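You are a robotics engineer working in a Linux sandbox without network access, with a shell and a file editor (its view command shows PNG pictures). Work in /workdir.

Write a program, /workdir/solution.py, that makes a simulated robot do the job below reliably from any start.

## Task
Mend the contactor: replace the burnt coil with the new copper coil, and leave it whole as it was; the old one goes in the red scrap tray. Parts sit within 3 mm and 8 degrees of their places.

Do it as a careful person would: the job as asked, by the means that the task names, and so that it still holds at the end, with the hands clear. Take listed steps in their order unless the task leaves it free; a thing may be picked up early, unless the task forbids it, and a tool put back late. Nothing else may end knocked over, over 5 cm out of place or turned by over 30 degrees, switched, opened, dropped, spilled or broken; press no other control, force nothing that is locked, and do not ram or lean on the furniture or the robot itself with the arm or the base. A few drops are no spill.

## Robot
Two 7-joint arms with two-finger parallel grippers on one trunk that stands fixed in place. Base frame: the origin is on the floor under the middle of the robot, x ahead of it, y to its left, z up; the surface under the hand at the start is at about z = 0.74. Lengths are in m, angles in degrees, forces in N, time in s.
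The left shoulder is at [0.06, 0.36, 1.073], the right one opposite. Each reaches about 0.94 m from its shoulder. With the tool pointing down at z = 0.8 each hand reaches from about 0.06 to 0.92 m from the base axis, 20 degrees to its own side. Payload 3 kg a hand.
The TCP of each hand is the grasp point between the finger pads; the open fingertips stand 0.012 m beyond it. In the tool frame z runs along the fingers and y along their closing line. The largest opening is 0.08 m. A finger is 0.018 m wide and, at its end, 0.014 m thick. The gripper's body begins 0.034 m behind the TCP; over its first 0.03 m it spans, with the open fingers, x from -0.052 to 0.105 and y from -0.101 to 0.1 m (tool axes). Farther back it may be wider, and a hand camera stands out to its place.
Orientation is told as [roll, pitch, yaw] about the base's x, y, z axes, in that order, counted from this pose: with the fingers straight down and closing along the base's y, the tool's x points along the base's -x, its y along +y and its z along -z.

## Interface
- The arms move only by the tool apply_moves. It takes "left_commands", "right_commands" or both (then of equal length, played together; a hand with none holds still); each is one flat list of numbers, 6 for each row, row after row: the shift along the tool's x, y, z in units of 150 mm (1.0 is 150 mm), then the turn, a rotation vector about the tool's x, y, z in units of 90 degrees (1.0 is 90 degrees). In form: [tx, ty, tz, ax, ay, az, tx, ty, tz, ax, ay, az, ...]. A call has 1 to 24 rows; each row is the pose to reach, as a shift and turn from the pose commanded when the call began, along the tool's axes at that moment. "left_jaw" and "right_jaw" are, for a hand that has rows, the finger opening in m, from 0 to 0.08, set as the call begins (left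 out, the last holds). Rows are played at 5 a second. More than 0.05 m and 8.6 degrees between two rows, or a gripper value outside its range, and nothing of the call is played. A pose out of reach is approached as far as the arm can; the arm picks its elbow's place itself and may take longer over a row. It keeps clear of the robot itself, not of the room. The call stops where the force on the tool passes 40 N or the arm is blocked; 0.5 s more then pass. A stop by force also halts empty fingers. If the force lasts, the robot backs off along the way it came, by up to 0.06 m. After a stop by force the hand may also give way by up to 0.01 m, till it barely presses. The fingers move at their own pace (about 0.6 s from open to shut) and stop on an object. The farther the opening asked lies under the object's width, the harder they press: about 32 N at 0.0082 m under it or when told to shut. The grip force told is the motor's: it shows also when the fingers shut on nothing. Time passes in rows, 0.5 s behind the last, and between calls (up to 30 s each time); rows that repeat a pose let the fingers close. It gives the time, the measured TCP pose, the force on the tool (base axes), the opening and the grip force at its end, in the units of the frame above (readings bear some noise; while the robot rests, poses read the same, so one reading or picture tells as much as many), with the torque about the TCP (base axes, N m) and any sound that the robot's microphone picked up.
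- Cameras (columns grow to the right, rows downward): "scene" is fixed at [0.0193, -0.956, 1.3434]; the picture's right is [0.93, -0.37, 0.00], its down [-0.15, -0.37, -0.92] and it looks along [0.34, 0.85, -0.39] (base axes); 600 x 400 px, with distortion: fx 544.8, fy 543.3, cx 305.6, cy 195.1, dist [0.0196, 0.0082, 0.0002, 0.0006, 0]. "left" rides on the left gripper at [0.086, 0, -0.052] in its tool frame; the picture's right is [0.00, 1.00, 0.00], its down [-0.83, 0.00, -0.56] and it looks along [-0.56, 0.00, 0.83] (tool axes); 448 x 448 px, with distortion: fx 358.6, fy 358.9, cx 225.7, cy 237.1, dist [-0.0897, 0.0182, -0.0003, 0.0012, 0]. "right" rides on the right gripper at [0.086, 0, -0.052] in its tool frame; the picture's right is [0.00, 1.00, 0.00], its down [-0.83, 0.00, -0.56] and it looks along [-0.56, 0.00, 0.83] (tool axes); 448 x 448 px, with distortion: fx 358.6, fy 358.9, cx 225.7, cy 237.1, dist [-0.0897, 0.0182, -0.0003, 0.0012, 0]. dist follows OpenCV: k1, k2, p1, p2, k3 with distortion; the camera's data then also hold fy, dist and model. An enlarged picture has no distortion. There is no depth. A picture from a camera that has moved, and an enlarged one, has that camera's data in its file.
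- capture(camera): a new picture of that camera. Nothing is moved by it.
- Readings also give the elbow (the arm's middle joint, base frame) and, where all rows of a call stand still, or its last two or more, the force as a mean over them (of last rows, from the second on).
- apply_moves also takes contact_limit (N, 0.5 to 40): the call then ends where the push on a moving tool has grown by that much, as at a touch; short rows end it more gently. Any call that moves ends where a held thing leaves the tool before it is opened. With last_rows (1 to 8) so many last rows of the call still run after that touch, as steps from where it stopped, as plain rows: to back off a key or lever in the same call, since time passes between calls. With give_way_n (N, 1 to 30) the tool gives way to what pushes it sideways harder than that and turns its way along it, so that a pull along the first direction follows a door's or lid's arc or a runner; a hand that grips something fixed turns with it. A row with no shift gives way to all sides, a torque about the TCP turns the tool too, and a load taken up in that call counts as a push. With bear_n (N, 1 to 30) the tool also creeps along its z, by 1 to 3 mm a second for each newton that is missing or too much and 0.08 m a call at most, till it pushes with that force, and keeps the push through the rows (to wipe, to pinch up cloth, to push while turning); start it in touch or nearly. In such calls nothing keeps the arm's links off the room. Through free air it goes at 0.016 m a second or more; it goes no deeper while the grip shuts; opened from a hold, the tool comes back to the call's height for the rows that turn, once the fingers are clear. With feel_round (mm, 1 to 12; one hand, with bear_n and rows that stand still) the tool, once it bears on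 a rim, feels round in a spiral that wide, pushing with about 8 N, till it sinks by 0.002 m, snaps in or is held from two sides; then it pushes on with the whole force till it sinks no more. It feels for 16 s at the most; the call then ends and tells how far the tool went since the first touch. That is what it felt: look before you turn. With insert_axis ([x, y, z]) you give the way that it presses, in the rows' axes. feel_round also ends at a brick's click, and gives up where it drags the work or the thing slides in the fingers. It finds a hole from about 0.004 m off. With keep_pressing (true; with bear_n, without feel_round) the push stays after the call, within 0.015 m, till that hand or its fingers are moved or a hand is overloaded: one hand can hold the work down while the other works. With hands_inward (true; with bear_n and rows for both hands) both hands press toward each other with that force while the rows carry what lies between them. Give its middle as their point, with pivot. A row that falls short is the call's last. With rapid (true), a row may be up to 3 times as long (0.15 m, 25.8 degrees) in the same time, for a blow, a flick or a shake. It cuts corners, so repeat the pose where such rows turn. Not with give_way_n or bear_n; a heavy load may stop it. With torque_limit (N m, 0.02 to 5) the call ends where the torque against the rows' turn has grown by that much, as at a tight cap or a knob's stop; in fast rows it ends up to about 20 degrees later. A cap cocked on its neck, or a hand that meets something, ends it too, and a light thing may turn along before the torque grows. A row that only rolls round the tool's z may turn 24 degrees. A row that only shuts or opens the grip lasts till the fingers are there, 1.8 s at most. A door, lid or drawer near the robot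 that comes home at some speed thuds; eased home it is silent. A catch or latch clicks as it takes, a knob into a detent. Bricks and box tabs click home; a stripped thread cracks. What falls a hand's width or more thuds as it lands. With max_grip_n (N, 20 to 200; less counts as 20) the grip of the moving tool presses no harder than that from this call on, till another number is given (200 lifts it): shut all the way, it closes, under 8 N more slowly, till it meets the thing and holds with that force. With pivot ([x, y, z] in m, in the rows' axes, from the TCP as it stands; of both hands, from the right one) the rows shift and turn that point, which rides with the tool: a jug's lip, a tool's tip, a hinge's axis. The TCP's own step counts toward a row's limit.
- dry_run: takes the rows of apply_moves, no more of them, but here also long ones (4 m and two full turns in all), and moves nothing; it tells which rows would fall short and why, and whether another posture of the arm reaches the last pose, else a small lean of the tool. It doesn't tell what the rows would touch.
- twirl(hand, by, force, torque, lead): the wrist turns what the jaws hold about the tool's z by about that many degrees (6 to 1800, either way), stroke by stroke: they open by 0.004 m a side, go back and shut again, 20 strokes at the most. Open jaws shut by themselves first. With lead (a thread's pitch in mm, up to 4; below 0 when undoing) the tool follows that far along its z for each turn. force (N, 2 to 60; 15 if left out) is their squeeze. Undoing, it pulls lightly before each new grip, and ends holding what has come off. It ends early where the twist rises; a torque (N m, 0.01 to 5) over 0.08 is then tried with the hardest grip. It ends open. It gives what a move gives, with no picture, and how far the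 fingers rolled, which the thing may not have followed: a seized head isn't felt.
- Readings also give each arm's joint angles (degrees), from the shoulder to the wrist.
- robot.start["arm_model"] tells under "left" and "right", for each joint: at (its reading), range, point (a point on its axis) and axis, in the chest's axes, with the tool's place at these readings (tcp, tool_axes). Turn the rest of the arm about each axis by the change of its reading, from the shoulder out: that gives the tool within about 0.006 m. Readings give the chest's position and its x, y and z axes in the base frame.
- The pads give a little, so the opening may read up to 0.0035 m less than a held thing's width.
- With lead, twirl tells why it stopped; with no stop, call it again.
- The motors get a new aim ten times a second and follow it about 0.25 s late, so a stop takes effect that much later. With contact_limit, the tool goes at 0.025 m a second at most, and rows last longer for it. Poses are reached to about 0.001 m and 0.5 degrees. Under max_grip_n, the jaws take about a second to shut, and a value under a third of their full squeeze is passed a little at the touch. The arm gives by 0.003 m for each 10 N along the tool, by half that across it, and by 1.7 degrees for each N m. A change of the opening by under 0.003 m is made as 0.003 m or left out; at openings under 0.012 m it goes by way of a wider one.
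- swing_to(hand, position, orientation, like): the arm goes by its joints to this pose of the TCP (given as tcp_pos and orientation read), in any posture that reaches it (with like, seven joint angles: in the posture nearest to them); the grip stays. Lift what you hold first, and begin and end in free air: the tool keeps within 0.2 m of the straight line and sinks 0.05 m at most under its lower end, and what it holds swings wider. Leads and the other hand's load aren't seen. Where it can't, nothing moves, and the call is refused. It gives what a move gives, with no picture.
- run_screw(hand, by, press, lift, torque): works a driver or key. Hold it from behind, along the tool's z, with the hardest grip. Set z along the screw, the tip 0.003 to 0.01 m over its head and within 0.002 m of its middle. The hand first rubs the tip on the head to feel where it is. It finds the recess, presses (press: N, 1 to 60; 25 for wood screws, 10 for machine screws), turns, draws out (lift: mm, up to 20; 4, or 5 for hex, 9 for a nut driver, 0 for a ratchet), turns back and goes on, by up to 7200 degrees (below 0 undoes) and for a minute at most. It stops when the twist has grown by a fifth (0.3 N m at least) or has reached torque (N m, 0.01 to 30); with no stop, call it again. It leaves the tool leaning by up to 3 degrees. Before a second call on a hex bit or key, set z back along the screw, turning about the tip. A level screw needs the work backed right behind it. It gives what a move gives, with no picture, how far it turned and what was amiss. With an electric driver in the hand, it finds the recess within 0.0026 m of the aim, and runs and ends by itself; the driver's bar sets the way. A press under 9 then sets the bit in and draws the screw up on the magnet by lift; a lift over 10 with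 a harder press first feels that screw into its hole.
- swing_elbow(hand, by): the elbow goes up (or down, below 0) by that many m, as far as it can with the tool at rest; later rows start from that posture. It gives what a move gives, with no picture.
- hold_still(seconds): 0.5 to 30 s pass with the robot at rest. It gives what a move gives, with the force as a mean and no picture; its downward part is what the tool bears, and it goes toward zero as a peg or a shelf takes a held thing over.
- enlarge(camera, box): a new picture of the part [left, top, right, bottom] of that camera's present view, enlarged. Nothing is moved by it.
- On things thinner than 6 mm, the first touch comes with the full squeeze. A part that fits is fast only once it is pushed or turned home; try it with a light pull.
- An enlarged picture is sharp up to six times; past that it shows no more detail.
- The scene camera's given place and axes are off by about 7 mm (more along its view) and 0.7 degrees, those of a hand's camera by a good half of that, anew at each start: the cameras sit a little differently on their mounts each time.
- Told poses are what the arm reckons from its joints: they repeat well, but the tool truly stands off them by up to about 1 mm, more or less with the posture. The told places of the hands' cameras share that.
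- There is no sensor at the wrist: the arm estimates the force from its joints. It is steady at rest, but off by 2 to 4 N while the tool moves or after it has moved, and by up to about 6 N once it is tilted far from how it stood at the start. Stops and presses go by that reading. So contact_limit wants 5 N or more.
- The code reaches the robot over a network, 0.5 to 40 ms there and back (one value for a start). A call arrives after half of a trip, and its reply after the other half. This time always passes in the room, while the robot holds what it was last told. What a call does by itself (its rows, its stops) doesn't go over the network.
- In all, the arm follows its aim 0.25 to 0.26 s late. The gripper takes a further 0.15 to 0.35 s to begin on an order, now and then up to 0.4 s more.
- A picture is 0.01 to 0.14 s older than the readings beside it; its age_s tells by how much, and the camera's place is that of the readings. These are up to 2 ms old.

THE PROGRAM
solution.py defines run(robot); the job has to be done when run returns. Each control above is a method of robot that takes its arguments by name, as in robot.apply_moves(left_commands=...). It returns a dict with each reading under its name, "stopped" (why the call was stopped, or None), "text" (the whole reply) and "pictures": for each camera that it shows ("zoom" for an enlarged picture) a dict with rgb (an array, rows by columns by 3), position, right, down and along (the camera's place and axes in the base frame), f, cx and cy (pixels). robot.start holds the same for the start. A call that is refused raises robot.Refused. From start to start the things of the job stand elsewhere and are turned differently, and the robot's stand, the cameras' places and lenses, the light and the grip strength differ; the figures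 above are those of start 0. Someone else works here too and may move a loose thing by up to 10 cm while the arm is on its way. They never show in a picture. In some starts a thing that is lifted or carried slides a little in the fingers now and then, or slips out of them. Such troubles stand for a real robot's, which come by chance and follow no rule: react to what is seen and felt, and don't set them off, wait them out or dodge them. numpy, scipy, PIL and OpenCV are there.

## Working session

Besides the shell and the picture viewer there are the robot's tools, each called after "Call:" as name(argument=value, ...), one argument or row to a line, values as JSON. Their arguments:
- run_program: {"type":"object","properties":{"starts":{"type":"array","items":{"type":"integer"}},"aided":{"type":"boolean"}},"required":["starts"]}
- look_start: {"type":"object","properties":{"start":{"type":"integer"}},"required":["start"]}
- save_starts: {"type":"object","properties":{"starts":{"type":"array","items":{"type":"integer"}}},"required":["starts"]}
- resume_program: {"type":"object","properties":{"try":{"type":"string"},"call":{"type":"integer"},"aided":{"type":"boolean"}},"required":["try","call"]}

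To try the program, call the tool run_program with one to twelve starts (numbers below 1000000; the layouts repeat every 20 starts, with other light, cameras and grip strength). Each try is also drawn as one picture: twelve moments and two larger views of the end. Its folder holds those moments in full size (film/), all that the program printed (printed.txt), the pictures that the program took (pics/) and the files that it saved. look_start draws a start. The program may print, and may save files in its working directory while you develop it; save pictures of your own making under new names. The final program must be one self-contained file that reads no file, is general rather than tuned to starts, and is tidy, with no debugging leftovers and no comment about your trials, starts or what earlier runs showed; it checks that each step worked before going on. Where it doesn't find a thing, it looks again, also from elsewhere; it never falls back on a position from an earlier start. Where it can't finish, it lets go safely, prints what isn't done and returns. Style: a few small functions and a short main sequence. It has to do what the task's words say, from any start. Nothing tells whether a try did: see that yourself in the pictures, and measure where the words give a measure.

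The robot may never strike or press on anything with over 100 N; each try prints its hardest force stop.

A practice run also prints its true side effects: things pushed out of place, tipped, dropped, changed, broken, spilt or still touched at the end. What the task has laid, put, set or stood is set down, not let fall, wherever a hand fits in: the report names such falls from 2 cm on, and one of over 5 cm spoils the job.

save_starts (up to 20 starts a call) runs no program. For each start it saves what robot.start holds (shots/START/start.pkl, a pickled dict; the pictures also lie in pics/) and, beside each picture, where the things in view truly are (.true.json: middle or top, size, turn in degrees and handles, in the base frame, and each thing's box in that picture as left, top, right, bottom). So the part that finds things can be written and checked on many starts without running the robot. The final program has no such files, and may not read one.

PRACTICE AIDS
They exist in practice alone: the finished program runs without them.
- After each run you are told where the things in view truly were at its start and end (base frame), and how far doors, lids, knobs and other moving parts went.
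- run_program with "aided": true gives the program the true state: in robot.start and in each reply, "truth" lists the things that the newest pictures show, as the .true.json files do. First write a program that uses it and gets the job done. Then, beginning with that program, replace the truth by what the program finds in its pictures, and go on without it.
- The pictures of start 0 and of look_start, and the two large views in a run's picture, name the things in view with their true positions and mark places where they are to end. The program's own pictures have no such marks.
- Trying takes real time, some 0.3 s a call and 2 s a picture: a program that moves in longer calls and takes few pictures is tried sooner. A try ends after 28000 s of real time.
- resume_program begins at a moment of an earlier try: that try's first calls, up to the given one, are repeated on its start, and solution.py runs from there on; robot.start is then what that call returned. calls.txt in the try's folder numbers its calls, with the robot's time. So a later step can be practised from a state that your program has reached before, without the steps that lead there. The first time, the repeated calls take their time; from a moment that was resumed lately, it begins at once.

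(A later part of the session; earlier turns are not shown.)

```bash
cd /workdir; for d in runs/008_*; do grep -v -e INHAND -e 'changed by as much' -e settle $d/log.txt | cut -c1-170 | head -110; grep settle $d/log.txt | head -20; done
```

```text
   TXT 15.4 ['heard: pop']
  down hood 0.0002 [0.9, 0.0, 0.8] [0.42, 0.354, 0.78] 0
  put hood [0.42  0.355] [0.42, 0.354, 0.78] 0.0
  down carrier 0.0001 [1.8, -0.4, 1.1] [0.411, -0.005, 0.754] 0
  put carrier [ 0.41  -0.005] [0.41, -0.004, 0.754] 0.0
STOP stopped in row 10 (left hand): the held thing left the tool; the commanded pose is now the measured one
   TXT 65.9 ['heard: thud', 'stopped in row 10 (left hand): the held thing left the tool; the commanded pose is now the measured one']
   SLID moving core 65.9 [0.5211 0.1757 0.886 ] [  2.9  -9.  129. ] 0 [0.515, 0.168, 0.757] 0.0
LOST core {'name': 'moving core', 'centre': [0.515, 0.168, 0.757], 'size': [0.056, 0.016, 0.034], 'yaw': -22.0, 'tilt': 0, 'foot_top_z': [0.74, 0.774]}
  down core 0.0006 [1.8, -0.1, 0.1] [0.53, 0.199, 0.757] 0
  put core [0.53 0.2 ] [0.53, 0.199, 0.757] 0.0
  down spring -0.0001 [1.3, -0.9, 1.3] [0.459, 0.21, 0.747] 0
  put spring [0.46 0.21] [0.459, 0.21, 0.747] 0.0
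  down burnt 0.0006 [1.8, -0.3, 0.3] [0.46, -0.132, 0.758] 0
  put burnt [ 0.461 -0.132] [0.46, -0.132, 0.758] -45.0
STOP stopped in row 1 (left hand): the held thing left the tool; the commanded pose is now the measured one
   TXT 140.3 ['stopped in row 1 (left hand): the held thing left the tool; the commanded pose is now the measured one']
   SLID copper coil 140.3 [0.418  0.1282 0.815 ] [-1.4 -3.9 61. ] 0 [0.418, 0.124, 0.754] 0.0
LOST coil {'name': 'copper coil', 'centre': [0.418, 0.124, 0.754], 'size': [0.036, 0.04, 0.028], 'yaw': -20.0, 'tilt': 0, 'foot_top_z': [0.74, 0.768]}
TRIAL coil 0 0 0 short 13.5 xy [ 0.2 -0.1] [1.4, 0.4, 0.3] [0.49, 0.079, 0.786] 0
TRIAL coil 1 0 0 short 12.9 xy [1.1 0. ] [1.2, 0.1, -0.4] [0.491, 0.079, 0.785] 0
TRIAL coil 0 1 0 short 2.1 xy [-0.1  0.2] [2.0, 0.3, -0.2] [0.489, 0.08, 0.775] 0
TRIAL coil 1.5 0 0 short 13.3 xy [ 1.  -0.2] [-0.2, 0.8, 0.1] [0.491, 0.079, 0.786] 0
TRIAL coil 0 -1.5 0 short 13.5 xy [ 0.6 -0.4] [1.4, 1.9, 0.3] [0.49, 0.079, 0.786] 0
TRIAL coil -2.2 0 0 short 3.1 xy [-0.3  0.4] [5.9, 0.4, 1.2] [0.489, 0.08, 0.776] 0
TRIAL coil 0 2.2 0 short 1.5 xy [0.2 1.3] [1.6, -0.6, -1.0] [0.49, 0.081, 0.774] 0
TRIAL coil 0 0 4 short 1.5 xy [0.3 0.7] [3.2, 1.8, 0.7] [0.49, 0.08, 0.774] 0
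TRIAL coil 0 0 0 short 1.6 xy [0.  0.3] [1.2, -0.4, -0.9] [0.49, 0.08, 0.774] 0
  down coil 0.0138 [1.8, -0.1, -1.0] [0.49, 0.078, 0.787] 0
   MOVED t=213.8 p=[0.4903, 0.079, 0.7946] copper coil [0.49, 0.078, 0.787] -90.0 -> [0.489, 0.08, 0.773] -90.0 0 [0.036, 0.04, 0.028]
  put coil [0.49 0.08] [0.489, 0.08, 0.773] -90.0
   SLID return spring 230.9 [0.4897 0.0801 0.8034] [-1.1 -0.7  8.4] 1 [0.489, 0.079, 0.795] 0.0254
SPRING 0 [0.4897, 0.0798, 0.8028] [1.2, -1.0, 0.1] [0.489, 0.079, 0.794] [0.489, 0.079, 0.794]
   SLID return spring 241.0 [0.4896 0.0796 0.8054] [ 0.4 -0.6  6.4] 0 [0.489, 0.08, 0.799] 0.0257
SPRING 1 [0.4896, 0.0804, 0.801] [2.3, 0.5, 0.2] [0.489, 0.08, 0.794] [0.489, 0.08, 0.794]
SPRING 2 [0.4898, 0.0802, 0.8001] [1.3, -0.4, 1.6] [0.489, 0.081, 0.794] [0.489, 0.081, 0.794]
SPRING 3 [0.4901, 0.0795, 0.8021] [2.1, -0.3, -0.4] [0.49, 0.08, 0.795] [0.49, 0.08, 0.794]
SPRING 4 [0.49, 0.0797, 0.8012] [1.2, -0.5, 0.4] [0.489, 0.08, 0.794] [0.489, 0.08, 0.794]
SPRING 5 [0.4898, 0.0796, 0.8022] [1.2, -0.6, -0.3] [0.489, 0.08, 0.795] [0.489, 0.08, 0.794]
SPRING 6 [0.4905, 0.0805, 0.8007] [1.1, 0.3, 0.3] [0.49, 0.08, 0.794] [0.49, 0.08, 0.794]
SPRING 7 [0.4905, 0.0805, 0.8017] [1.1, 0.5, 0.0] [0.49, 0.08, 0.795] [0.49, 0.08, 0.794]
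TRIAL core 0 0 0 short 1.7 xy [-0.1  0.1] [1.1, -0.1, -1.6] [0.489, 0.08, 0.798] 0
TRIAL core 1 0 0 short 1.6 xy [ 0.3 -0.2] [1.5, -0.4, -0.5] [0.49, 0.08, 0.798] 0
TRIAL core 0 1 0 short 1.6 xy [-0.4  1.1] [1.5, 0.2, -1.8] [0.489, 0.081, 0.798] 0
   MOVED t=364.7 p=[0.492, 0.0801, 0.8199] copper coil [0.489, 0.081, 0.773] -90.0 -> [0.491, 0.081, 0.773] -90.0 0 [0.036, 0.04, 0.028]
TRIAL core 1.5 0 0 short 5.4 xy [2.  0.1] [0.2, 0.4, 0.4] [0.492, 0.08, 0.802] 0
   MOVED t=371.5 p=[0.4897, 0.0789, 0.8161] copper coil [0.491, 0.081, 0.773] -90.0 -> [0.49, 0.079, 0.773] -90.0 0 [0.036, 0.04, 0.028]
TRIAL core 0 -1.5 0 short 1.6 xy [-0.3 -1.1] [2.2, 1.4, -1.1] [0.489, 0.079, 0.798] 0
TRIAL core -2.2 0 0 short 2.7 xy [-0.9  0. ] [6.2, 0.2, 0.4] [0.489, 0.08, 0.799] 0
TRIAL core 0 2.2 0 short 1.5 xy [-0.2  1.5] [1.1, -1.6, -1.2] [0.489, 0.081, 0.798] 0
TRIAL core 0 0 4 short 5.2 xy [0.7 0.4] [0.7, 1.6, 5.2] [0.49, 0.08, 0.802] 0
TRIAL core 0 0 0 short 1.7 xy [-0.2 -0.3] [1.7, -0.6, -0.4] [0.489, 0.08, 0.798] 0
  down core -0.0003 [0.5, -0.3, 0.3] [0.49, 0.08, 0.796] 0
  put core [0.49 0.08] [0.49, 0.08, 0.796] -90.0
   MOVED t=407.4 p=[0.4101, -0.0036, 0.7839] blue contact carrier [0.41, -0.004, 0.754] 0.0 -> [0.394, 0.053, 0.754] 16.0 0 [0.064, 0.03, 0.028]
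   MOVED t=409.1 p=[0.4095, -0.0038, 0.7534] blue contact carrier [0.394, 0.053, 0.754] 16.0 -> [0.384, 0.087, 0.754] 22.0 0 [0.064, 0.03, 0.028]
STOP stopped in row 2 (left hand): the held thing left the tool; the commanded pose is now the measured one
   TXT 420.7 ['stopped in row 2 (left hand): the held thing left the tool; the commanded pose is now the measured one']
   SLID blue contact carrier 420.7 [0.3834 0.0878 0.8636] [ 13.9   2.9 108.5] 160 [0.37, 0.085, 0.755] 0.0243
LOST carrier {'name': 'blue contact carrier', 'centre': [0.37, 0.085, 0.755], 'size': [0.064, 0.03, 0.028], 'yaw': 145.0, 'tilt': 161, 'foot_top_z': [0.73, 0.779]}
   MOVED t=423.2 p=[0.3836, 0.0878, 0.8632] blue contact carrier [0.37, 0.085, 0.755] 145.0 -> [0.359, 0.077, 0.752] 154.0 137 [0.064, 0.03, 0.028]
TIPPED {'name': 'blue contact carrier', 'centre': [0.359, 0.077, 0.752], 'size': [0.064, 0.03, 0.028], 'yaw': 154.0, 'tilt': 137, 'foot_top_z': [0.731, 0.772]}
   settle 2 [ 0.1  0.5 -0.6] [-0.  -0.5 -0.1]
   settle 2 [ 0.1  0.1 -0.3] [-0.2  0.1  0.4]
   settle 2 [ 0.5  0.3 -0.7] [ 0.4 -0.1  0.1]
   settle 2 [ 0.7  0.1 -0.6] [0.7 0.3 0.3]
   settle 2 [ 0.2  0.1 -0.4] [-0.2 -0.2 -0.3]
   settle 2 [ 0.6 -0.8 -0.2] [0.4 1.2 0.6]
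   settle 2 [-0.3  0.   0.1] [ 0.4  0.6 -0.1]
   settle 2 [-0.2 -0.3 -0.1] [0.2 1.1 0. ]
   settle 2 [ 0.1 -0.3 -0.1] [-0.   1.2  0.3]
   settle 2 [0.5 0.  0.6] [0.2 0.  0.6]
   settle 2 [0.2 0.4 0.1] [-0.5 -0.3  0.1]
   settle 2 [-0.9  0.3  0.7] [ 0.5  0.  -0.5]
   settle 2 [0.2 1.  0.7] [ 0.4 -0.4  0. ]
   settle 2 [0.2 0.3 0. ] [-0.2  0.3  0.5]
   settle 2 [0.2 0.3 0.3] [ 0.5 -0.3 -0.2]
   settle 2 [-0.6 -0.6 -0.1] [-0.5  0.1  0.3]
   settle 2 [-0.2  0.5  0. ] [-0.6 -0.5  0.2]
   settle 2 [0.7 0.2 0.4] [-0.8 -0.3  0.2]
   settle 2 [ 1.1  0.  -0.3] [-1.3 -0.3  0.3]
   settle 2 [0.8 0.  0. ] [-0.9 -0.2  0.1]
```

```bash
cd /workdir; ls; cat lib0.py; cat lib1.py; cat meas.py; cat pk.py pk2.py mont.py
```

```text
aided1.py
lib0.py
lib1.py
meas.py
mont.py
pics
pk.py
pk2.py
runs
shots
show_truth.py
solution.py
start0
import numpy as np, cv2, pickle
from scipy.spatial.transform import Rotation as Rot, Slerp
R0=np.diag([-1.,1.,-1.])
def rot_of(rpy): return Rot.from_euler('xyz',rpy,degrees=True).as_matrix()@R0
class Arm:
    def __init__(s,robot,side):
        s.r=robot; s.side=side; s.last=robot.start
        s.p=np.array(robot.start[side+'_tcp_pos'],float); s.R=rot_of(robot.start[side+'_orientation'])
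    def meas(s): return np.array(s.last[s.side+'_tcp_pos']), rot_of(s.last[s.side+'_orientation'])
    def go(s,p,R=None,jaw=None,step=0.04,hold=0,**kw):
        p=np.array(p,float); R=s.R if R is None else R
        d=s.R.T@(p-s.p); rv=Rot.from_matrix(s.R.T@R).as_rotvec(degrees=True)
        n=int(max(1,np.ceil(np.linalg.norm(d)/step),np.ceil(np.linalg.norm(rv)/8)))
        if n+hold>24:
            mid=s.R@Rot.from_rotvec(rv/2,degrees=True).as_matrix()
            s.go((p+s.p)/2,mid,jaw,step,**kw)
            if s.last['stopped']: return s.last
            return s.go(p,R,jaw,step,hold,**kw)
        rows=[np.r_[d*min(i,n)/n/0.15,rv*min(i,n)/n/90] for i in range(1,n+1+hold)]
        a={s.side+'_commands':[float(x) for x in np.ravel(rows)]}
        if jaw is not None: a[s.side+'_jaw']=float(jaw)
        s.last=s.r.apply_moves(**a,**kw)
        if s.last['stopped']:
            print('STOP',s.last['stopped']); s.p,s.R=s.meas()
        else: s.p,s.R=p,R
        return s.last
    def show(s,tag=''):
        l=s.last; k=s.side
        print(tag,'t',l['time'],'p',l[k+'_tcp_pos'],l[k+'_orientation'],'F',l[k+'_ft_force'],'gap',l[k+'_finger_gap'],l[k+'_grasp_force'],l['stopped'],{a:b for a,b in l.items() if 'sound' in a})
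def save(pic,name):
    cv2.imwrite(name+'.png',pic['rgb'][:,:,::-1])
import numpy as np, cv2, pickle
from scipy.spatial.transform import Rotation as Rot, Slerp
R0=np.diag([-1.,1.,-1.])
def rot_of(rpy): return Rot.from_euler('xyz',rpy,degrees=True).as_matrix()@R0
class Arm:
    def __init__(s,robot,side):
        s.r=robot; s.side=side; s.last=robot.start
        s.p=np.array(robot.start[side+'_tcp_pos'],float); s.R=rot_of(robot.start[side+'_orientation'])
    def meas(s): return np.array(s.last[s.side+'_tcp_pos']), rot_of(s.last[s.side+'_orientation'])
    def go(s,p,R=None,jaw=None,step=0.04,hold=0,**kw):
        p=np.array(p,float); R=s.R if R is None else R
        d=s.R.T@(p-s.p); rv=Rot.from_matrix(s.R.T@R).as_rotvec(degrees=True)
        n=int(max(1,np.ceil(np.linalg.norm(d)/step),np.ceil(np.linalg.norm(rv)/8)))
        if n+hold>24:
            mid=s.R@Rot.from_rotvec(rv/2,degrees=True).as_matrix()
            s.go((p+s.p)/2,mid,jaw,step,**kw)
            if s.last['stopped']: return s.last
            return s.go(p,R,jaw,step,hold,**kw)
        rows=[np.r_[d*min(i,n)/n/0.15,rv*min(i,n)/n/90] for i in range(1,n+1+hold)]
        a={s.side+'_commands':[float(x) for x in np.ravel(rows)]}
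        if jaw is not None: a[s.side+'_jaw']=float(jaw)
        s.last=s.r.apply_moves(**a,**kw)
        if s.last['stopped']:
            print('STOP',s.last['stopped']); s.p,s.R=s.meas()
        else: s.p,s.R=p,R
        return s.last
    def show(s,tag=''):
        l=s.last; k=s.side
        print(tag,'t',l['time'],'p',l[k+'_tcp_pos'],l[k+'_orientation'],'F',l[k+'_ft_force'],'gap',l[k+'_finger_gap'],l[k+'_grasp_force'],l['stopped'],{a:b for a,b in l.items() if 'sound' in a})
def save(pic,name):
    cv2.imwrite(name+'.png',pic['rgb'][:,:,::-1])
LOG=open('log.txt','w')
def log(*a): builtins.print(*a,file=LOG,flush=True)
import builtins
N=[0]; TR={}
def upd(r,tag=''):
    for t in r.get('truth',[]):
        if 'centre' not in t: continue
        o=TR.get(t['name'])
        if o and t['name']!=HELD[0] and (np.abs(np.array(o['centre'])-t['centre']).max()>0.0015 or abs(o['yaw']-t['yaw'])>2):
            log('   MOVED',tag,t['name'],o['centre'],o['yaw'],'->',t['centre'],t['yaw'],t['tilt'],t['size'])
        TR[t['name']]=t
HELD=[None]
class A2(Arm):
    def go(s,*a,**k):
        r=Arm.go(s,*a,**k); upd(r,f't={r["time"]} p={r["left_tcp_pos"]}')
        ex=[l for l in r['text'].split('\n') if not l.startswith(('left','right','time','chest'))]
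        if ex: log('   TXT',r['time'],[e[:110] for e in ex])
        if HELD[0] and HELD[0] in [t['name'] for t in r['truth']]:
            p,R=s.meas(); t=TR[HELD[0]]; rel=R.T@(np.array(t['centre'])-p)
            if s.rel is None or np.abs(rel-s.rel).max()>0.0018 or abs(t['tilt']-s.tilt)>1.5:
                log('   INHAND' if s.rel is None else '   SLID',HELD[0],r['time'],p,np.round(rel*1000,1),t['tilt'],t['centre'],r['left_finger_gap']); s.rel=rel; s.tilt=t['tilt']
        else: s.rel=None
        return r
def shot(robot,L,name,P=None,half=224):
    p,R=L.meas(); u=v=224
    if P is not None:
        d=np.array(P)-(p+R@[0.086,0,-0.052]); z=d@(R@[-.562,0,.827])
        u=225+358.6*(d@R[:,1])/z; v=237+358.6*(d@(R@[-.827,0,-.562]))/z
    u=int(np.clip(u,half,448-half)); v=int(np.clip(v,half,448-half))
    r=robot.enlarge(camera='left',box=[u-half,v-half,u+half,v+half]); upd(r,'shot')
    pickle.dump((r,L.last),open(f'{N[0]:02d}_{name}.pkl','wb')); N[0]+=1
def Y(y): return rot_of([0,0,y])
PARTS={'hood':('contactor hood',0.063,0.012,0.054,0.08),'carrier':('blue contact carrier',0.014,0.067,0.03,0.028),'core':('moving core',0.0355,0.039,0.016,0.034),'spring':('return spring',0.014,0.047,0.026,0.014),'burnt':('burnt coil',0.022,0.019,0.04,0.028),'coil':('copper coil',0.022,0.019,0.04,0.028)}
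def pick(robot,L,k,ynear):
    name,g,seat,w,h=PARTS[k]
    for att in range(4):
        t=TR[name]; yaw=t['yaw'] if k!='spring' else ynear
        yaw=(yaw-ynear+90)%180-90+ynear
        c=np.array(t['centre']); z=t['foot_top_z'][0]+g
        L.go([*L.p[:2],0.93]); L.go([*c[:2],0.93],Y(yaw)); L.go([*c[:2],max(z+0.07,0.85)],jaw=min(0.08,w+0.025),hold=1); shot(robot,L,'look_'+k,c,130)
        if np.abs(np.array(TR[name]['centre'])-c).max()>0.002: continue
        if t['tilt']>5: log('TIPPED',t); raise SystemExit
        L.go([*c[:2],z+0.03])
        L.go([*c[:2],z],contact_limit=8)
        if np.abs(np.array(TR[name]['centre'])-c).max()>0.002: continue
        L.go(L.p,jaw=0.0,hold=5,max_grip_n=40 if k in('hood','core','coil','burnt') else 25); HELD[0]=name
        L.go(L.p+[0,0,0.03],step=0.01); L.go([*c[:2],0.74+g+0.11]); shot(robot,L,'held_'+k)
        if L.last['left_finger_gap']>w-0.004: return
        log('LOST',k,TR[name]); HELD[0]=None; L.go(L.p,jaw=0.08,hold=2); shot(robot,L,'lost_'+k)
    raise SystemExit
def put(robot,L,k,xy,yaw,zf):
    name,g,seat,w,h=PARTS[k]
    for att in range(3):
        L.go([*xy,L.p[2]],Y(yaw))
        if L.last['left_finger_gap']>w-0.004:
            L.go([*xy,zf+g+(0.09 if k=='hood' else 0.03)],hold=1); shot(robot,L,'hover_'+k)
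        if L.last['left_finger_gap']>w-0.004: break
        log('LOST',k,TR[name]); HELD[0]=None; L.go([*L.p[:2],0.95],jaw=0.08,hold=2); shot(robot,L,'lost_'+k); pick(robot,L,k,yaw)
    p,R=L.meas(); off=np.array(TR[name]['centre'])-p
    if np.abs(off[:2]).max()>0.0015: xy=np.array(xy)-off[:2]; L.go([*xy,L.p[2]],hold=1)
    zt=zf+h/2-off[2]
    L.go([*xy,zt-0.002],contact_limit=6,step=0.005); log('  down',k,round(L.last['left_tcp_pos'][2]-zt,4),L.last['left_ft_force'],TR[name]['centre'],TR[name]['tilt'])
    HELD[0]=None
    L.go(L.p,jaw=min(0.08,w+0.02),hold=4); L.go([*xy,max(L.p[2]+0.07,0.85)],hold=1); shot(robot,L,'placed_'+k,TR[name]['centre'],130); log('  put',k,np.round(xy,4),TR[name]['centre'],TR[name]['yaw'])
import numpy as np, cv2, pickle, glob
from scipy.spatial.transform import Rotation as Rot
from scipy.optimize import least_squares
from scipy.ndimage import map_coordinates
def load(d,i):
    r,l=pickle.load(open(glob.glob(f'runs/{d}/{i:02d}_*.pkl')[0],'rb')); return r['pictures']['zoom'],r['truth'],l
def pose(x,y,z,yaw):
    T=np.eye(4); T[:3,:3]=Rot.from_euler('z',yaw,degrees=True).as_matrix(); T[:3,3]=x,y,z; return T
def se(v):
    T=np.eye(4); T[:3,:3]=Rot.from_rotvec(v[3:]).as_matrix(); T[:3,3]=v[:3]; return T
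def cam(p):
    T=np.eye(4); T[:3,:3]=np.c_[p['right'],p['down'],p['along']]; T[:3,3]=p['position']; return T
def proj(p,C,P):
    q=(P-C[:3,3])@C[:3,:3]; return q[:,:2]/q[:,2:]*p['f']+[p['cx'],p['cy']]
def B(x,y,z0,z1,cx=0,cy=0): return np.array([[cx-x,cy-y,z0],[cx+x,cy+y,z1]])/1000
def models(D):
    g=D.get
    return dict(
    base=[B(g('px'),g('py'),0,g('pz')),B(g('bx'),g('by'),g('pz'),12),B(g('sx'),g('sy'),12,19),B(g('lx'),g('ly'),19,g('lz'))]+[B(g('ow'),g('ly'),19,g('lz'),s*g('oc')) for s in(-1,1)],
    hood=[B(g('hx'),g('hy'),0,g('hz')),B(g('hhx'),g('hhy'),g('hz'),g('hz'))]+[B(g('stx'),g('stw'),g('hz'),g('hz'),0,s*g('stc')) for s in(-1,1)],
    carrier=[B(g('cx'),g('cy'),0,g('cz')),B(g('cbx'),g('cby'),g('cz'),28)]+[B(g('cw'),g('cl'),g('cz')+g('ct'),g('cz')+g('ct'),s*g(k)) for s in(-1,1) for k in('c1','c2')],
    core=[B(g('kx'),g('ky'),g('kz'),34),B(g('klx'),g('ky'),0,g('kz'))]+[B(g('kow'),g('ky'),0,g('kz'),s*(g('kx')-g('kow'))) for s in(-1,1)],
    coil=[B(g('fx'),g('fy'),28-g('ft'),28),B(g('fx'),g('fy'),0,g('ft')),B(g('fhx'),g('fhy'),28,28)])
D0=dict(px=57,py=39,pz=3,bx=38.5,by=27.5,sx=35,sy=24,lx=6,ly=8,lz=33,ow=4,oc=24,hx=38,hy=27,hz=80,hhx=7,hhy=6.5,stx=35,stw=5.5,stc=19,cx=32,cy=15,cz=14,cbx=5,cby=4,cw=3,cl=14,ct=1,c1=13,c2=25,kx=28,ky=8,kz=22,klx=6,kow=4,fx=18,fy=20,ft=2.5,fhx=7,fhy=9)
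def edges(boxes,n=12):
    P=[];U=[]
    for lo,hi in boxes:
        for a in range(3):
            b,c=(a+1)%3,(a+2)%3
            for i in (0,1):
                for j in (0,1):
                    p=np.zeros((n,3)); p[:,a]=lo[a]+(hi[a]-lo[a])*np.linspace(.1,.9,n); p[:,b]=(lo,hi)[i][b]; p[:,c]=(lo,hi)[j][c]
                    P.append(p); u=np.zeros((n,3)); u[:,a]=hi[a]-lo[a]>1e-6; U.append(u)
    return np.vstack(P),np.vstack(U)
def hidden(P,eye,boxes,T):
    P=(P-T[:3,3])@T[:3,:3]; eye=(eye-T[:3,3])@T[:3,:3]; d=eye-P; h=np.zeros(len(P),bool)
    for lo,hi in boxes:
        if (hi-lo).min()<1e-6: continue
        a=(lo+1e-4-P)/d; b=(hi-1e-4-P)/d
        h|=np.maximum(np.minimum(a,b).max(1),0)<np.minimum(np.maximum(a,b).min(1),1)
    return h
d='004_start1'; C=(0.49,0.08)
ZS=dict(base=0.74,hood=0.752,carrier=0.807,core=0.779,coil=0.759)
obs=[(i,[('base',0),('hood',0)]) for i in range(5)]+[(i,[('base',0),('carrier',0),('core',0),('coil',0)]) for i in(8,9)]+[(i,[('base',0),('core',0),('coil',0)]) for i in(13,14)]+[(i,[('base',0),('coil',0)]) for i in(23,24)]+[(i,[('base',0)]) for i in(28,29,30)]+[(i,[('carrier',1)]) for i in(11,12)]+[(i,[('core',2)]) for i in(16,17)]+[(i,[('coil',3)]) for i in(31,32,33)]
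free0=np.array([[0.49,0.08,-90],[0.559,0.219,-88],[0.49,0.22,-90],[0.419,0.128,-17]])
keys=list(D0); pics={i:load(d,i)[0] for i,_ in obs}
x0=np.r_[np.zeros(6),np.zeros(12),np.zeros(len(keys)),np.zeros(2*len(obs))]
def unpack(x):
    Dl=se(x[:6]*[1e-3,1e-3,1e-3,5e-3,5e-3,5e-3]); fr=free0+x[6:18].reshape(4,3)*[1e-3,1e-3,1]
    D={k:D0[k]+v for k,v in zip(keys,x[18:])}; sh=x[18+len(keys):].reshape(-1,2)*1e-3
    return Dl,fr,models(D),D,sh
def Tof(n,j,fr): return pose(fr[j,0],fr[j,1],ZS[n] if j==0 else 0.74,fr[j,2])
def allpts(x):
    Dl,fr,M,D,sh=unpack(x); E={k:edges(v) for k,v in M.items()}; out=[]
    for k,(i,L) in enumerate(obs):
        Cm=cam(pics[i])@Dl; Cm[:2,3]+=sh[k]
        P=np.vstack([E[n][0]@Tof(n,j,fr)[:3,:3].T+Tof(n,j,fr)[:3,3] for n,j in L]); U=np.vstack([E[n][1]@Tof(n,j,fr)[:3,:3].T for n,j in L])
        out.append((Cm,P,U))
    return out
if __name__=='__main__':
  x=x0.copy(); x[:6]=[-2.68,-2.75,7.68,-.09,-.16,-.39]
  for it,rng in enumerate([8,7,6,5,5,4,4,3,3,3,3]):
    Dl,fr,M,D,sh=unpack(x); mt=[]
    for (i,L),(Cm,P,U) in zip(obs,allpts(x)):
        p=pics[i]; img=cv2.GaussianBlur(np.sqrt(p['rgb'].astype(np.float32)+5),(0,0),1.0)
        vis=np.abs(U).sum(1)>0
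        for n,j in L: vis&=~hidden(P,Cm[:3,3],M[n],Tof(n,j,fr))
        uv=proj(p,Cm,P); t=proj(p,Cm,P+U*1e-4)-uv; t/=np.linalg.norm(t,axis=1,keepdims=True)+1e-12; nn=t[:,::-1]*[1,-1]
        vis&=(uv>5).all(1)&(uv<442).all(1); idx=np.flatnonzero(vis); s=np.arange(-rng-.25,rng+.5,.5)
        q=uv[idx,None]+nn[idx,None]*s[:,None]
        prof=sum(np.stack([map_coordinates(img[:,:,c],[q[...,1]+k*t[idx,1,None],q[...,0]+k*t[idx,0,None]],order=1,mode='nearest') for c in range(3)],-1) for k in(-3,0,3))/3
        g=np.linalg.norm(np.diff(prof,axis=1),axis=2)*2; sm=(s[1:]+s[:-1])/2
        k=(g*np.exp(-.5*(sm/rng)**2)).argmax(1); ok=(g[np.arange(len(k)),k]>0.4)&(k>0)&(k<len(sm)-1)
        mt.append((idx[ok],(uv[idx]+nn[idx]*sm[k,None])[ok],nn[idx][ok]))
        if it==10:
            im=p['rgb'].copy()
            for u in uv[idx]: cv2.circle(im,tuple(np.round(u).astype(int)),1,(255,0,0),-1)
            cv2.imwrite(f'pics/fit{i:02d}.png',im[:,:,::-1])
    w=np.r_[np.ones(6)*.2,[30,30,30],np.ones(9),np.ones(len(keys))*(30 if it<2 else 1),np.ones(2*len(obs))*5]
    def res(x): return np.concatenate([((proj(pics[i],Cm,P[m[0]])-m[1])*m[2]).sum(1) for (i,L),(Cm,P,U),m in zip(obs,allpts(x),mt)])
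    r=res(x); J=np.stack([(res(x+1e-3*e)-r)/1e-3 for e in np.eye(len(x))],1); dx=np.zeros(len(x))
    for _ in range(8):
        W=1/(1+((r+J@dx)/(rng/4))**2); dx=-np.linalg.solve(J.T@(J*W[:,None])+np.diag(w**2),J.T@(W*r)+w**2*x)
    x=x+dx; print(it,np.median(abs(r)),np.round(x[:6],2))
  Dl,fr,M,D,sh=unpack(x); print({k:round(float(v),2) for k,v in D.items()}); print(fr); print(np.round(sh*1000,2).tolist())
import sys,pickle,glob
from PIL import Image, ImageDraw
d=sys.argv[1]; cols=int(sys.argv[2]); size=int(sys.argv[3]); ids=sys.argv[4:]
ims=[]
for i in ids:
    f=glob.glob(f'{d}/{int(i):02d}_*.pkl')[0]
    r=pickle.load(open(f,'rb'))[0]
    im=Image.fromarray(r['pictures']['zoom']['rgb']).rotate(180).resize((size,size),Image.LANCZOS)
    ImageDraw.Draw(im).text((3,3),f.split('/')[-1],fill=(255,255,0)); ims.append(im)
W=Image.new('RGB',(size*cols,size*((len(ims)+cols-1)//cols)))
for k,i in enumerate(ims): W.paste(i,((k%cols)*size,(k//cols)*size))
W.save('pics/m.png')
import sys,pickle,glob
from PIL import Image, ImageDraw
cols=int(sys.argv[1]); size=int(sys.argv[2]); fs=sys.argv[3:]
ims=[]
for f in fs:
    r=pickle.load(open(f,'rb'))[0]
    im=Image.fromarray(r['pictures']['zoom']['rgb']).rotate(180).resize((size,size),Image.LANCZOS)
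    ImageDraw.Draw(im).text((3,3),f[5:],fill=(255,255,0)); ims.append(im)
W=Image.new('RGB',(size*cols,size*((len(ims)+cols-1)//cols)))
for k,i in enumerate(ims): W.paste(i,((k%cols)*size,(k//cols)*size))
W.save('pics/m.png')
import sys
from PIL import Image, ImageDraw
# usage: mont.py out cols [rot] [size] files...
out=sys.argv[1]; cols=int(sys.argv[2]); rot=int(sys.argv[3]); size=int(sys.argv[4]); fs=sys.argv[5:]
ims=[]
for f in fs:
    im=Image.open(f).convert('RGB').rotate(rot,expand=True)
    if size: im=im.resize((size,int(size*im.height/im.width)),Image.LANCZOS)
    ImageDraw.Draw(im).text((3,3),'/'.join(f.split('/')[-3:]).replace('pics/',''),fill=(255,255,0))
    ims.append(im)
w=max(i.width for i in ims); h=max(i.height for i in ims)
W=Image.new('RGB',(w*cols,h*((len(ims)+cols-1)//cols)))
for k,i in enumerate(ims): W.paste(i,((k%cols)*w,(k//cols)*h))
W.save(out)
```

```bash
cd /workdir; cat solution.py; ls runs; ls runs/007_start22 | head -100; cat show_truth.py
```

```text
import numpy as np, cv2, pickle
from scipy.spatial.transform import Rotation as Rot, Slerp
R0=np.diag([-1.,1.,-1.])
def rot_of(rpy): return Rot.from_euler('xyz',rpy,degrees=True).as_matrix()@R0
class Arm:
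    def __init__(s,robot,side):
        s.r=robot; s.side=side; s.last=robot.start
        s.p=np.array(robot.start[side+'_tcp_pos'],float); s.R=rot_of(robot.start[side+'_orientation'])
    def meas(s): return np.array(s.last[s.side+'_tcp_pos']), rot_of(s.last[s.side+'_orientation'])
    def go(s,p,R=None,jaw=None,step=0.04,hold=0,**kw):
        p=np.array(p,float); R=s.R if R is None else R
        d=s.R.T@(p-s.p); rv=Rot.from_matrix(s.R.T@R).as_rotvec(degrees=True)
        n=int(max(1,np.ceil(np.linalg.norm(d)/step),np.ceil(np.linalg.norm(rv)/8)))
        if n+hold>24:
            mid=s.R@Rot.from_rotvec(rv/2,degrees=True).as_matrix()
            s.go((p+s.p)/2,mid,jaw,step,**kw)
            if s.last['stopped']: return s.last
            return s.go(p,R,jaw,step,hold,**kw)
        rows=[np.r_[d*min(i,n)/n/0.15,rv*min(i,n)/n/90] for i in range(1,n+1+hold)]
        a={s.side+'_commands':[float(x) for x in np.ravel(rows)]}
        if jaw is not None: a[s.side+'_jaw']=float(jaw)
        s.last=s.r.apply_moves(**a,**kw)
        if s.last['stopped']:
            print('STOP',s.last['stopped']); s.p,s.R=s.meas()
        else: s.p,s.R=p,R
        return s.last
    def show(s,tag=''):
        l=s.last; k=s.side
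        print(tag,'t',l['time'],'p',l[k+'_tcp_pos'],l[k+'_orientation'],'F',l[k+'_ft_force'],'gap',l[k+'_finger_gap'],l[k+'_grasp_force'],l['stopped'],{a:b for a,b in l.items() if 'sound' in a})
def save(pic,name):
    cv2.imwrite(name+'.png',pic['rgb'][:,:,::-1])
LOG=open('log.txt','w')
def log(*a): builtins.print(*a,file=LOG,flush=True)
import builtins
N=[0]; TR={}
def upd(r,tag=''):
    for t in r.get('truth',[]):
        if 'centre' not in t: continue
        o=TR.get(t['name'])
        if o and t['name']!=HELD[0] and (np.abs(np.array(o['centre'])-t['centre']).max()>0.0015 or abs(o['yaw']-t['yaw'])>2):
            log('   MOVED',tag,t['name'],o['centre'],o['yaw'],'->',t['centre'],t['yaw'],t['tilt'],t['size'])
        TR[t['name']]=t
HELD=[None]
class A2(Arm):
    def go(s,*a,**k):
        r=Arm.go(s,*a,**k); upd(r,f't={r["time"]} p={r["left_tcp_pos"]}')
        ex=[l for l in r['text'].split('\n') if not l.startswith(('left','right','time','chest'))]
        if ex: log('   TXT',r['time'],[e[:110] for e in ex])
        if HELD[0] and HELD[0] in [t['name'] for t in r['truth']]:
            p,R=s.meas(); t=TR[HELD[0]]; rel=R.T@(np.array(t['centre'])-p)
            if s.rel is None or np.abs(rel-s.rel).max()>0.0018 or abs(t['tilt']-s.tilt)>1.5:
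                log('   INHAND' if s.rel is None else '   SLID',HELD[0],r['time'],p,np.round(rel*1000,1),t['tilt'],t['centre'],r['left_finger_gap']); s.rel=rel; s.tilt=t['tilt']
        else: s.rel=None
        return r
def shot(robot,L,name,P=None,half=224):
    p,R=L.meas(); u=v=224
    if P is not None:
        d=np.array(P)-(p+R@[0.086,0,-0.052]); z=d@(R@[-.562,0,.827])
        u=225+358.6*(d@R[:,1])/z; v=237+358.6*(d@(R@[-.827,0,-.562]))/z
    u=int(np.clip(u,half,448-half)); v=int(np.clip(v,half,448-half))
    r=robot.enlarge(camera='left',box=[u-half,v-half,u+half,v+half]); upd(r,'shot')
    pickle.dump((r,L.last),open(f'{N[0]:02d}_{name}.pkl','wb')); N[0]+=1
def Y(y): return rot_of([0,0,y])
PARTS={'hood':('contactor hood',0.063,0.012,0.054,0.08),'carrier':('blue contact carrier',0.014,0.067,0.03,0.028),'core':('moving core',0.0355,0.039,0.016,0.034),'spring':('return spring',0.014,0.047,0.026,0.014),'burnt':('burnt coil',0.022,0.019,0.04,0.028),'coil':('copper coil',0.022,0.019,0.04,0.028)}
def pick(robot,L,k,ynear):
    name,g,seat,w,h=PARTS[k]
    for att in range(4):
        t=TR[name]; yaw=t['yaw'] if k!='spring' else ynear
        yaw=(yaw-ynear+90)%180-90+ynear
        c=np.array(t['centre']); z=t['foot_top_z'][0]+g
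        L.go([*L.p[:2],0.93]); L.go([*c[:2],0.93],Y(yaw)); L.go([*c[:2],max(z+0.07,0.85)],jaw=min(0.08,w+0.025),hold=1); shot(robot,L,'look_'+k,c,130)
        if np.abs(np.array(TR[name]['centre'])-c).max()>0.002: continue
        if t['tilt']>5: log('TIPPED',t); raise SystemExit
        L.go([*c[:2],z+0.03])
        L.go([*c[:2],z],contact_limit=8)
        if np.abs(np.array(TR[name]['centre'])-c).max()>0.002: continue
        L.go(L.p,jaw=0.0,hold=5,max_grip_n=40 if k in('hood','core','coil','burnt') else 25); HELD[0]=name
        L.go(L.p+[0,0,0.03],step=0.01); L.go([*c[:2],0.74+g+0.11]); shot(robot,L,'held_'+k)
        if L.last['left_finger_gap']>w-0.004: return
        log('LOST',k,TR[name]); HELD[0]=None; L.go(L.p,jaw=0.08,hold=2); shot(robot,L,'lost_'+k)
    raise SystemExit
def put(robot,L,k,xy,yaw,zf):
    name,g,seat,w,h=PARTS[k]
    for att in range(3):
        L.go([*xy,L.p[2]],Y(yaw))
        if L.last['left_finger_gap']>w-0.004:
            L.go([*xy,zf+g+(0.09 if k=='hood' else 0.03)],hold=1); shot(robot,L,'hover_'+k)
        if L.last['left_finger_gap']>w-0.004: break
        log('LOST',k,TR[name]); HELD[0]=None; L.go([*L.p[:2],0.95],jaw=0.08,hold=2); shot(robot,L,'lost_'+k); pick(robot,L,k,yaw)
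    p,R=L.meas(); off=np.array(TR[name]['centre'])-p
    if np.abs(off[:2]).max()>0.0015: xy=np.array(xy)-off[:2]; L.go([*xy,L.p[2]],hold=1)
    zt=zf+h/2-off[2]
    L.go([*xy,zt-0.002],contact_limit=6,step=0.005); log('  down',k,round(L.last['left_tcp_pos'][2]-zt,4),L.last['left_ft_force'],TR[name]['centre'],TR[name]['tilt'])
    HELD[0]=None
    L.go(L.p,jaw=min(0.08,w+0.02),hold=4); L.go([*xy,max(L.p[2]+0.07,0.85)],hold=1); shot(robot,L,'placed_'+k,TR[name]['centre'],130); log('  put',k,np.round(xy,4),TR[name]['centre'],TR[name]['yaw'])
def settle(L,p,R):
    p=np.array(p,float); L.go(p,R,hold=1)
    for i in range(3):
        e=p-L.meas()[0]
        if np.abs(e).max()<0.00025: break
        L.go(L.p+e,hold=1)
    log('   settle',i,np.round((p-L.meas()[0])*1000,2),np.round((L.p-p)*1000,2))
def trial(robot,L,k,C,y0,entry):
    name,g,seat,w,h=PARTS[k]; z=0.74+seat+g
    L.go([*C,max(L.p[2],z+entry+0.01)],Y(y0))
    for dx,dy,da in ((0,0,0),(1,0,0),(0,1,0),(1.5,0,0),(0,-1.5,0),(-2.2,0,0),(0,2.2,0),(0,0,4),(0,0,0)):
        settle(L,[C[0]+dx/1000,C[1]+dy/1000,z+entry+0.003],Y(y0+da))
        r=L.go(L.p-[0,0,entry+0.003-0.0015],contact_limit=8,step=0.003)
        log('TRIAL',k,dx,dy,da,'short',round((r['left_tcp_pos'][2]-z)*1000,1),'xy',np.round((np.array(r['left_tcp_pos'][:2])-C)*1000,1),r['left_ft_force'],TR[name]['centre'],TR[name]['tilt'])
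        L.go([*L.p[:2],z+entry+0.005],step=0.01)
def run(robot):
    global print
    print=log
    L=A2(robot,'left'); L.rel=None; Rr=Arm(robot,'right')
    upd(robot.start)
    Rr.go([0.35,-0.45,1.13])
    L.go([0.45,0.28,1.0])
    C=np.array([0.49,0.08]); y0=-90
    park={'hood':(0.42,0.355),'carrier':(0.41,-0.005),'core':(0.53,0.2),'spring':(0.46,0.21)}
    for k,a in park.items():
        pick(robot,L,k,y0); put(robot,L,k,a,0,0.74)
    pick(robot,L,'burnt',y0); put(robot,L,'burnt',[0.461,-0.132],-45,0.744)
    pick(robot,L,'coil',-20); trial(robot,L,'coil',C,y0,0.015); put(robot,L,'coil',C,y0,0.759)
    pick(robot,L,'spring',0); 
    for mode in range(8):
        settle(L,[*C,0.804],Y(y0))
        if mode%4==0: L.go([*C,0.799],contact_limit=6,step=0.002)
        if mode%4==1: L.go([*C,0.799],contact_limit=6,step=0.002); L.go(L.p+[0,0,0.0007],hold=1)
        if mode%4==2: L.go([*C,0.8005],step=0.002,hold=1)
        if mode%4==3: L.go([*C,0.802],step=0.002,hold=1)
        a=TR['return spring']['centre']; f=L.last['left_ft_force']
        if mode>3: L.go(L.p,jaw=0.029,hold=4)
        L.go(L.p,jaw=0.046,hold=4); log('SPRING',mode,L.last['left_tcp_pos'],f,a,TR['return spring']['centre'])
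        if mode<7:
            c=TR['return spring']['centre']; L.go([*c[:2],0.801],hold=1); L.go(L.p,jaw=0,hold=5,max_grip_n=20); L.go(L.p+[0,0,0.004])
    HELD[0]=None
    pick(robot,L,'core',0); trial(robot,L,'core',C,y0,0.022); put(robot,L,'core',C,y0,0.779)
    pick(robot,L,'carrier',0); trial(robot,L,'carrier',C,y0,0.006); put(robot,L,'carrier',C,y0,0.807)
    pick(robot,L,'hood',0); L.go([*L.p[:2],0.92]); L.go([*C,0.92],Y(y0)); L.go([*C,0.83],contact_limit=8); trial(robot,L,'hood',C,y0,0.012)
    L.go([*C,0.81],contact_limit=8,step=0.002)
    for f in (8,12,16,20,25,30):
        r=L.go(L.p,hold=5,bear_n=f); L.p=L.meas()[0]; log('PRESS',f,r['left_tcp_pos'],r['left_ft_force'],TR['contactor hood']['centre'],list(r.keys())[-5:])
    L.go(L.p,jaw=0.08,hold=4); L.go([*C,0.95]); shot(robot,L,'end',[*C,0.79],130)
    # lean over the bench
    for th in (0,30,40,50,60,-45,-55,-65,-75):
        R=rot_of([0,0,-90 if th<0 else -90])@Rot.from_euler('y',th,degrees=True).as_matrix()
        P=[0.45,0.27 if th>0 else 0.36]
        L.go([*P,0.9]); L.go([*P,0.9],R,jaw=0.04); L.go([*P,0.83]); r=L.go([*P,0.74],contact_limit=7)
        log('LEAN',th,'cam z',(R@[0.086,0,-0.052])[2].round(3),r['left_tcp_pos'],r['left_orientation'],r['left_joint angles'])
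        L.go([*P,0.85])
    L.go([*P,0.95])
002_start1
003_start1
004_start1
005_start0
005_start11
005_start12
005_start15
005_start16
005_start19
005_start2
005_start3
005_start5
005_start6
005_start8
005_start9
006_start20
006_start22
006_start24
006_start25
006_start26
006_start29
007_start20
007_start22
007_start24
007_start25
007_start26
007_start29
008_start1
00_survey.pkl
01_survey.pkl
02_survey.pkl
03_cal.pkl
04_cal.pkl
05_cal.pkl
06_look_hood.pkl
07_held_hood.pkl
08_lost_hood.pkl
09_look_hood.pkl
calls.txt
film
film.png
log.txt
pics
printed.txt
solution.py
import json,pickle
for s in range(20):
    t=json.load(open(f'shots/{s}/pics/000_scene.true.json'))
    st=pickle.load(open(f'shots/{s}/start.pkl','rb'))
    print(s, st['left_tcp_pos'], st['right_tcp_pos'], st['pictures']['scene']['position'], st['chest position'])
    for x in t['things']:
        if 'centre' in x: print('   ',x['name'],x['centre'],x['size'],x['yaw'],x['foot_top_z'])
```

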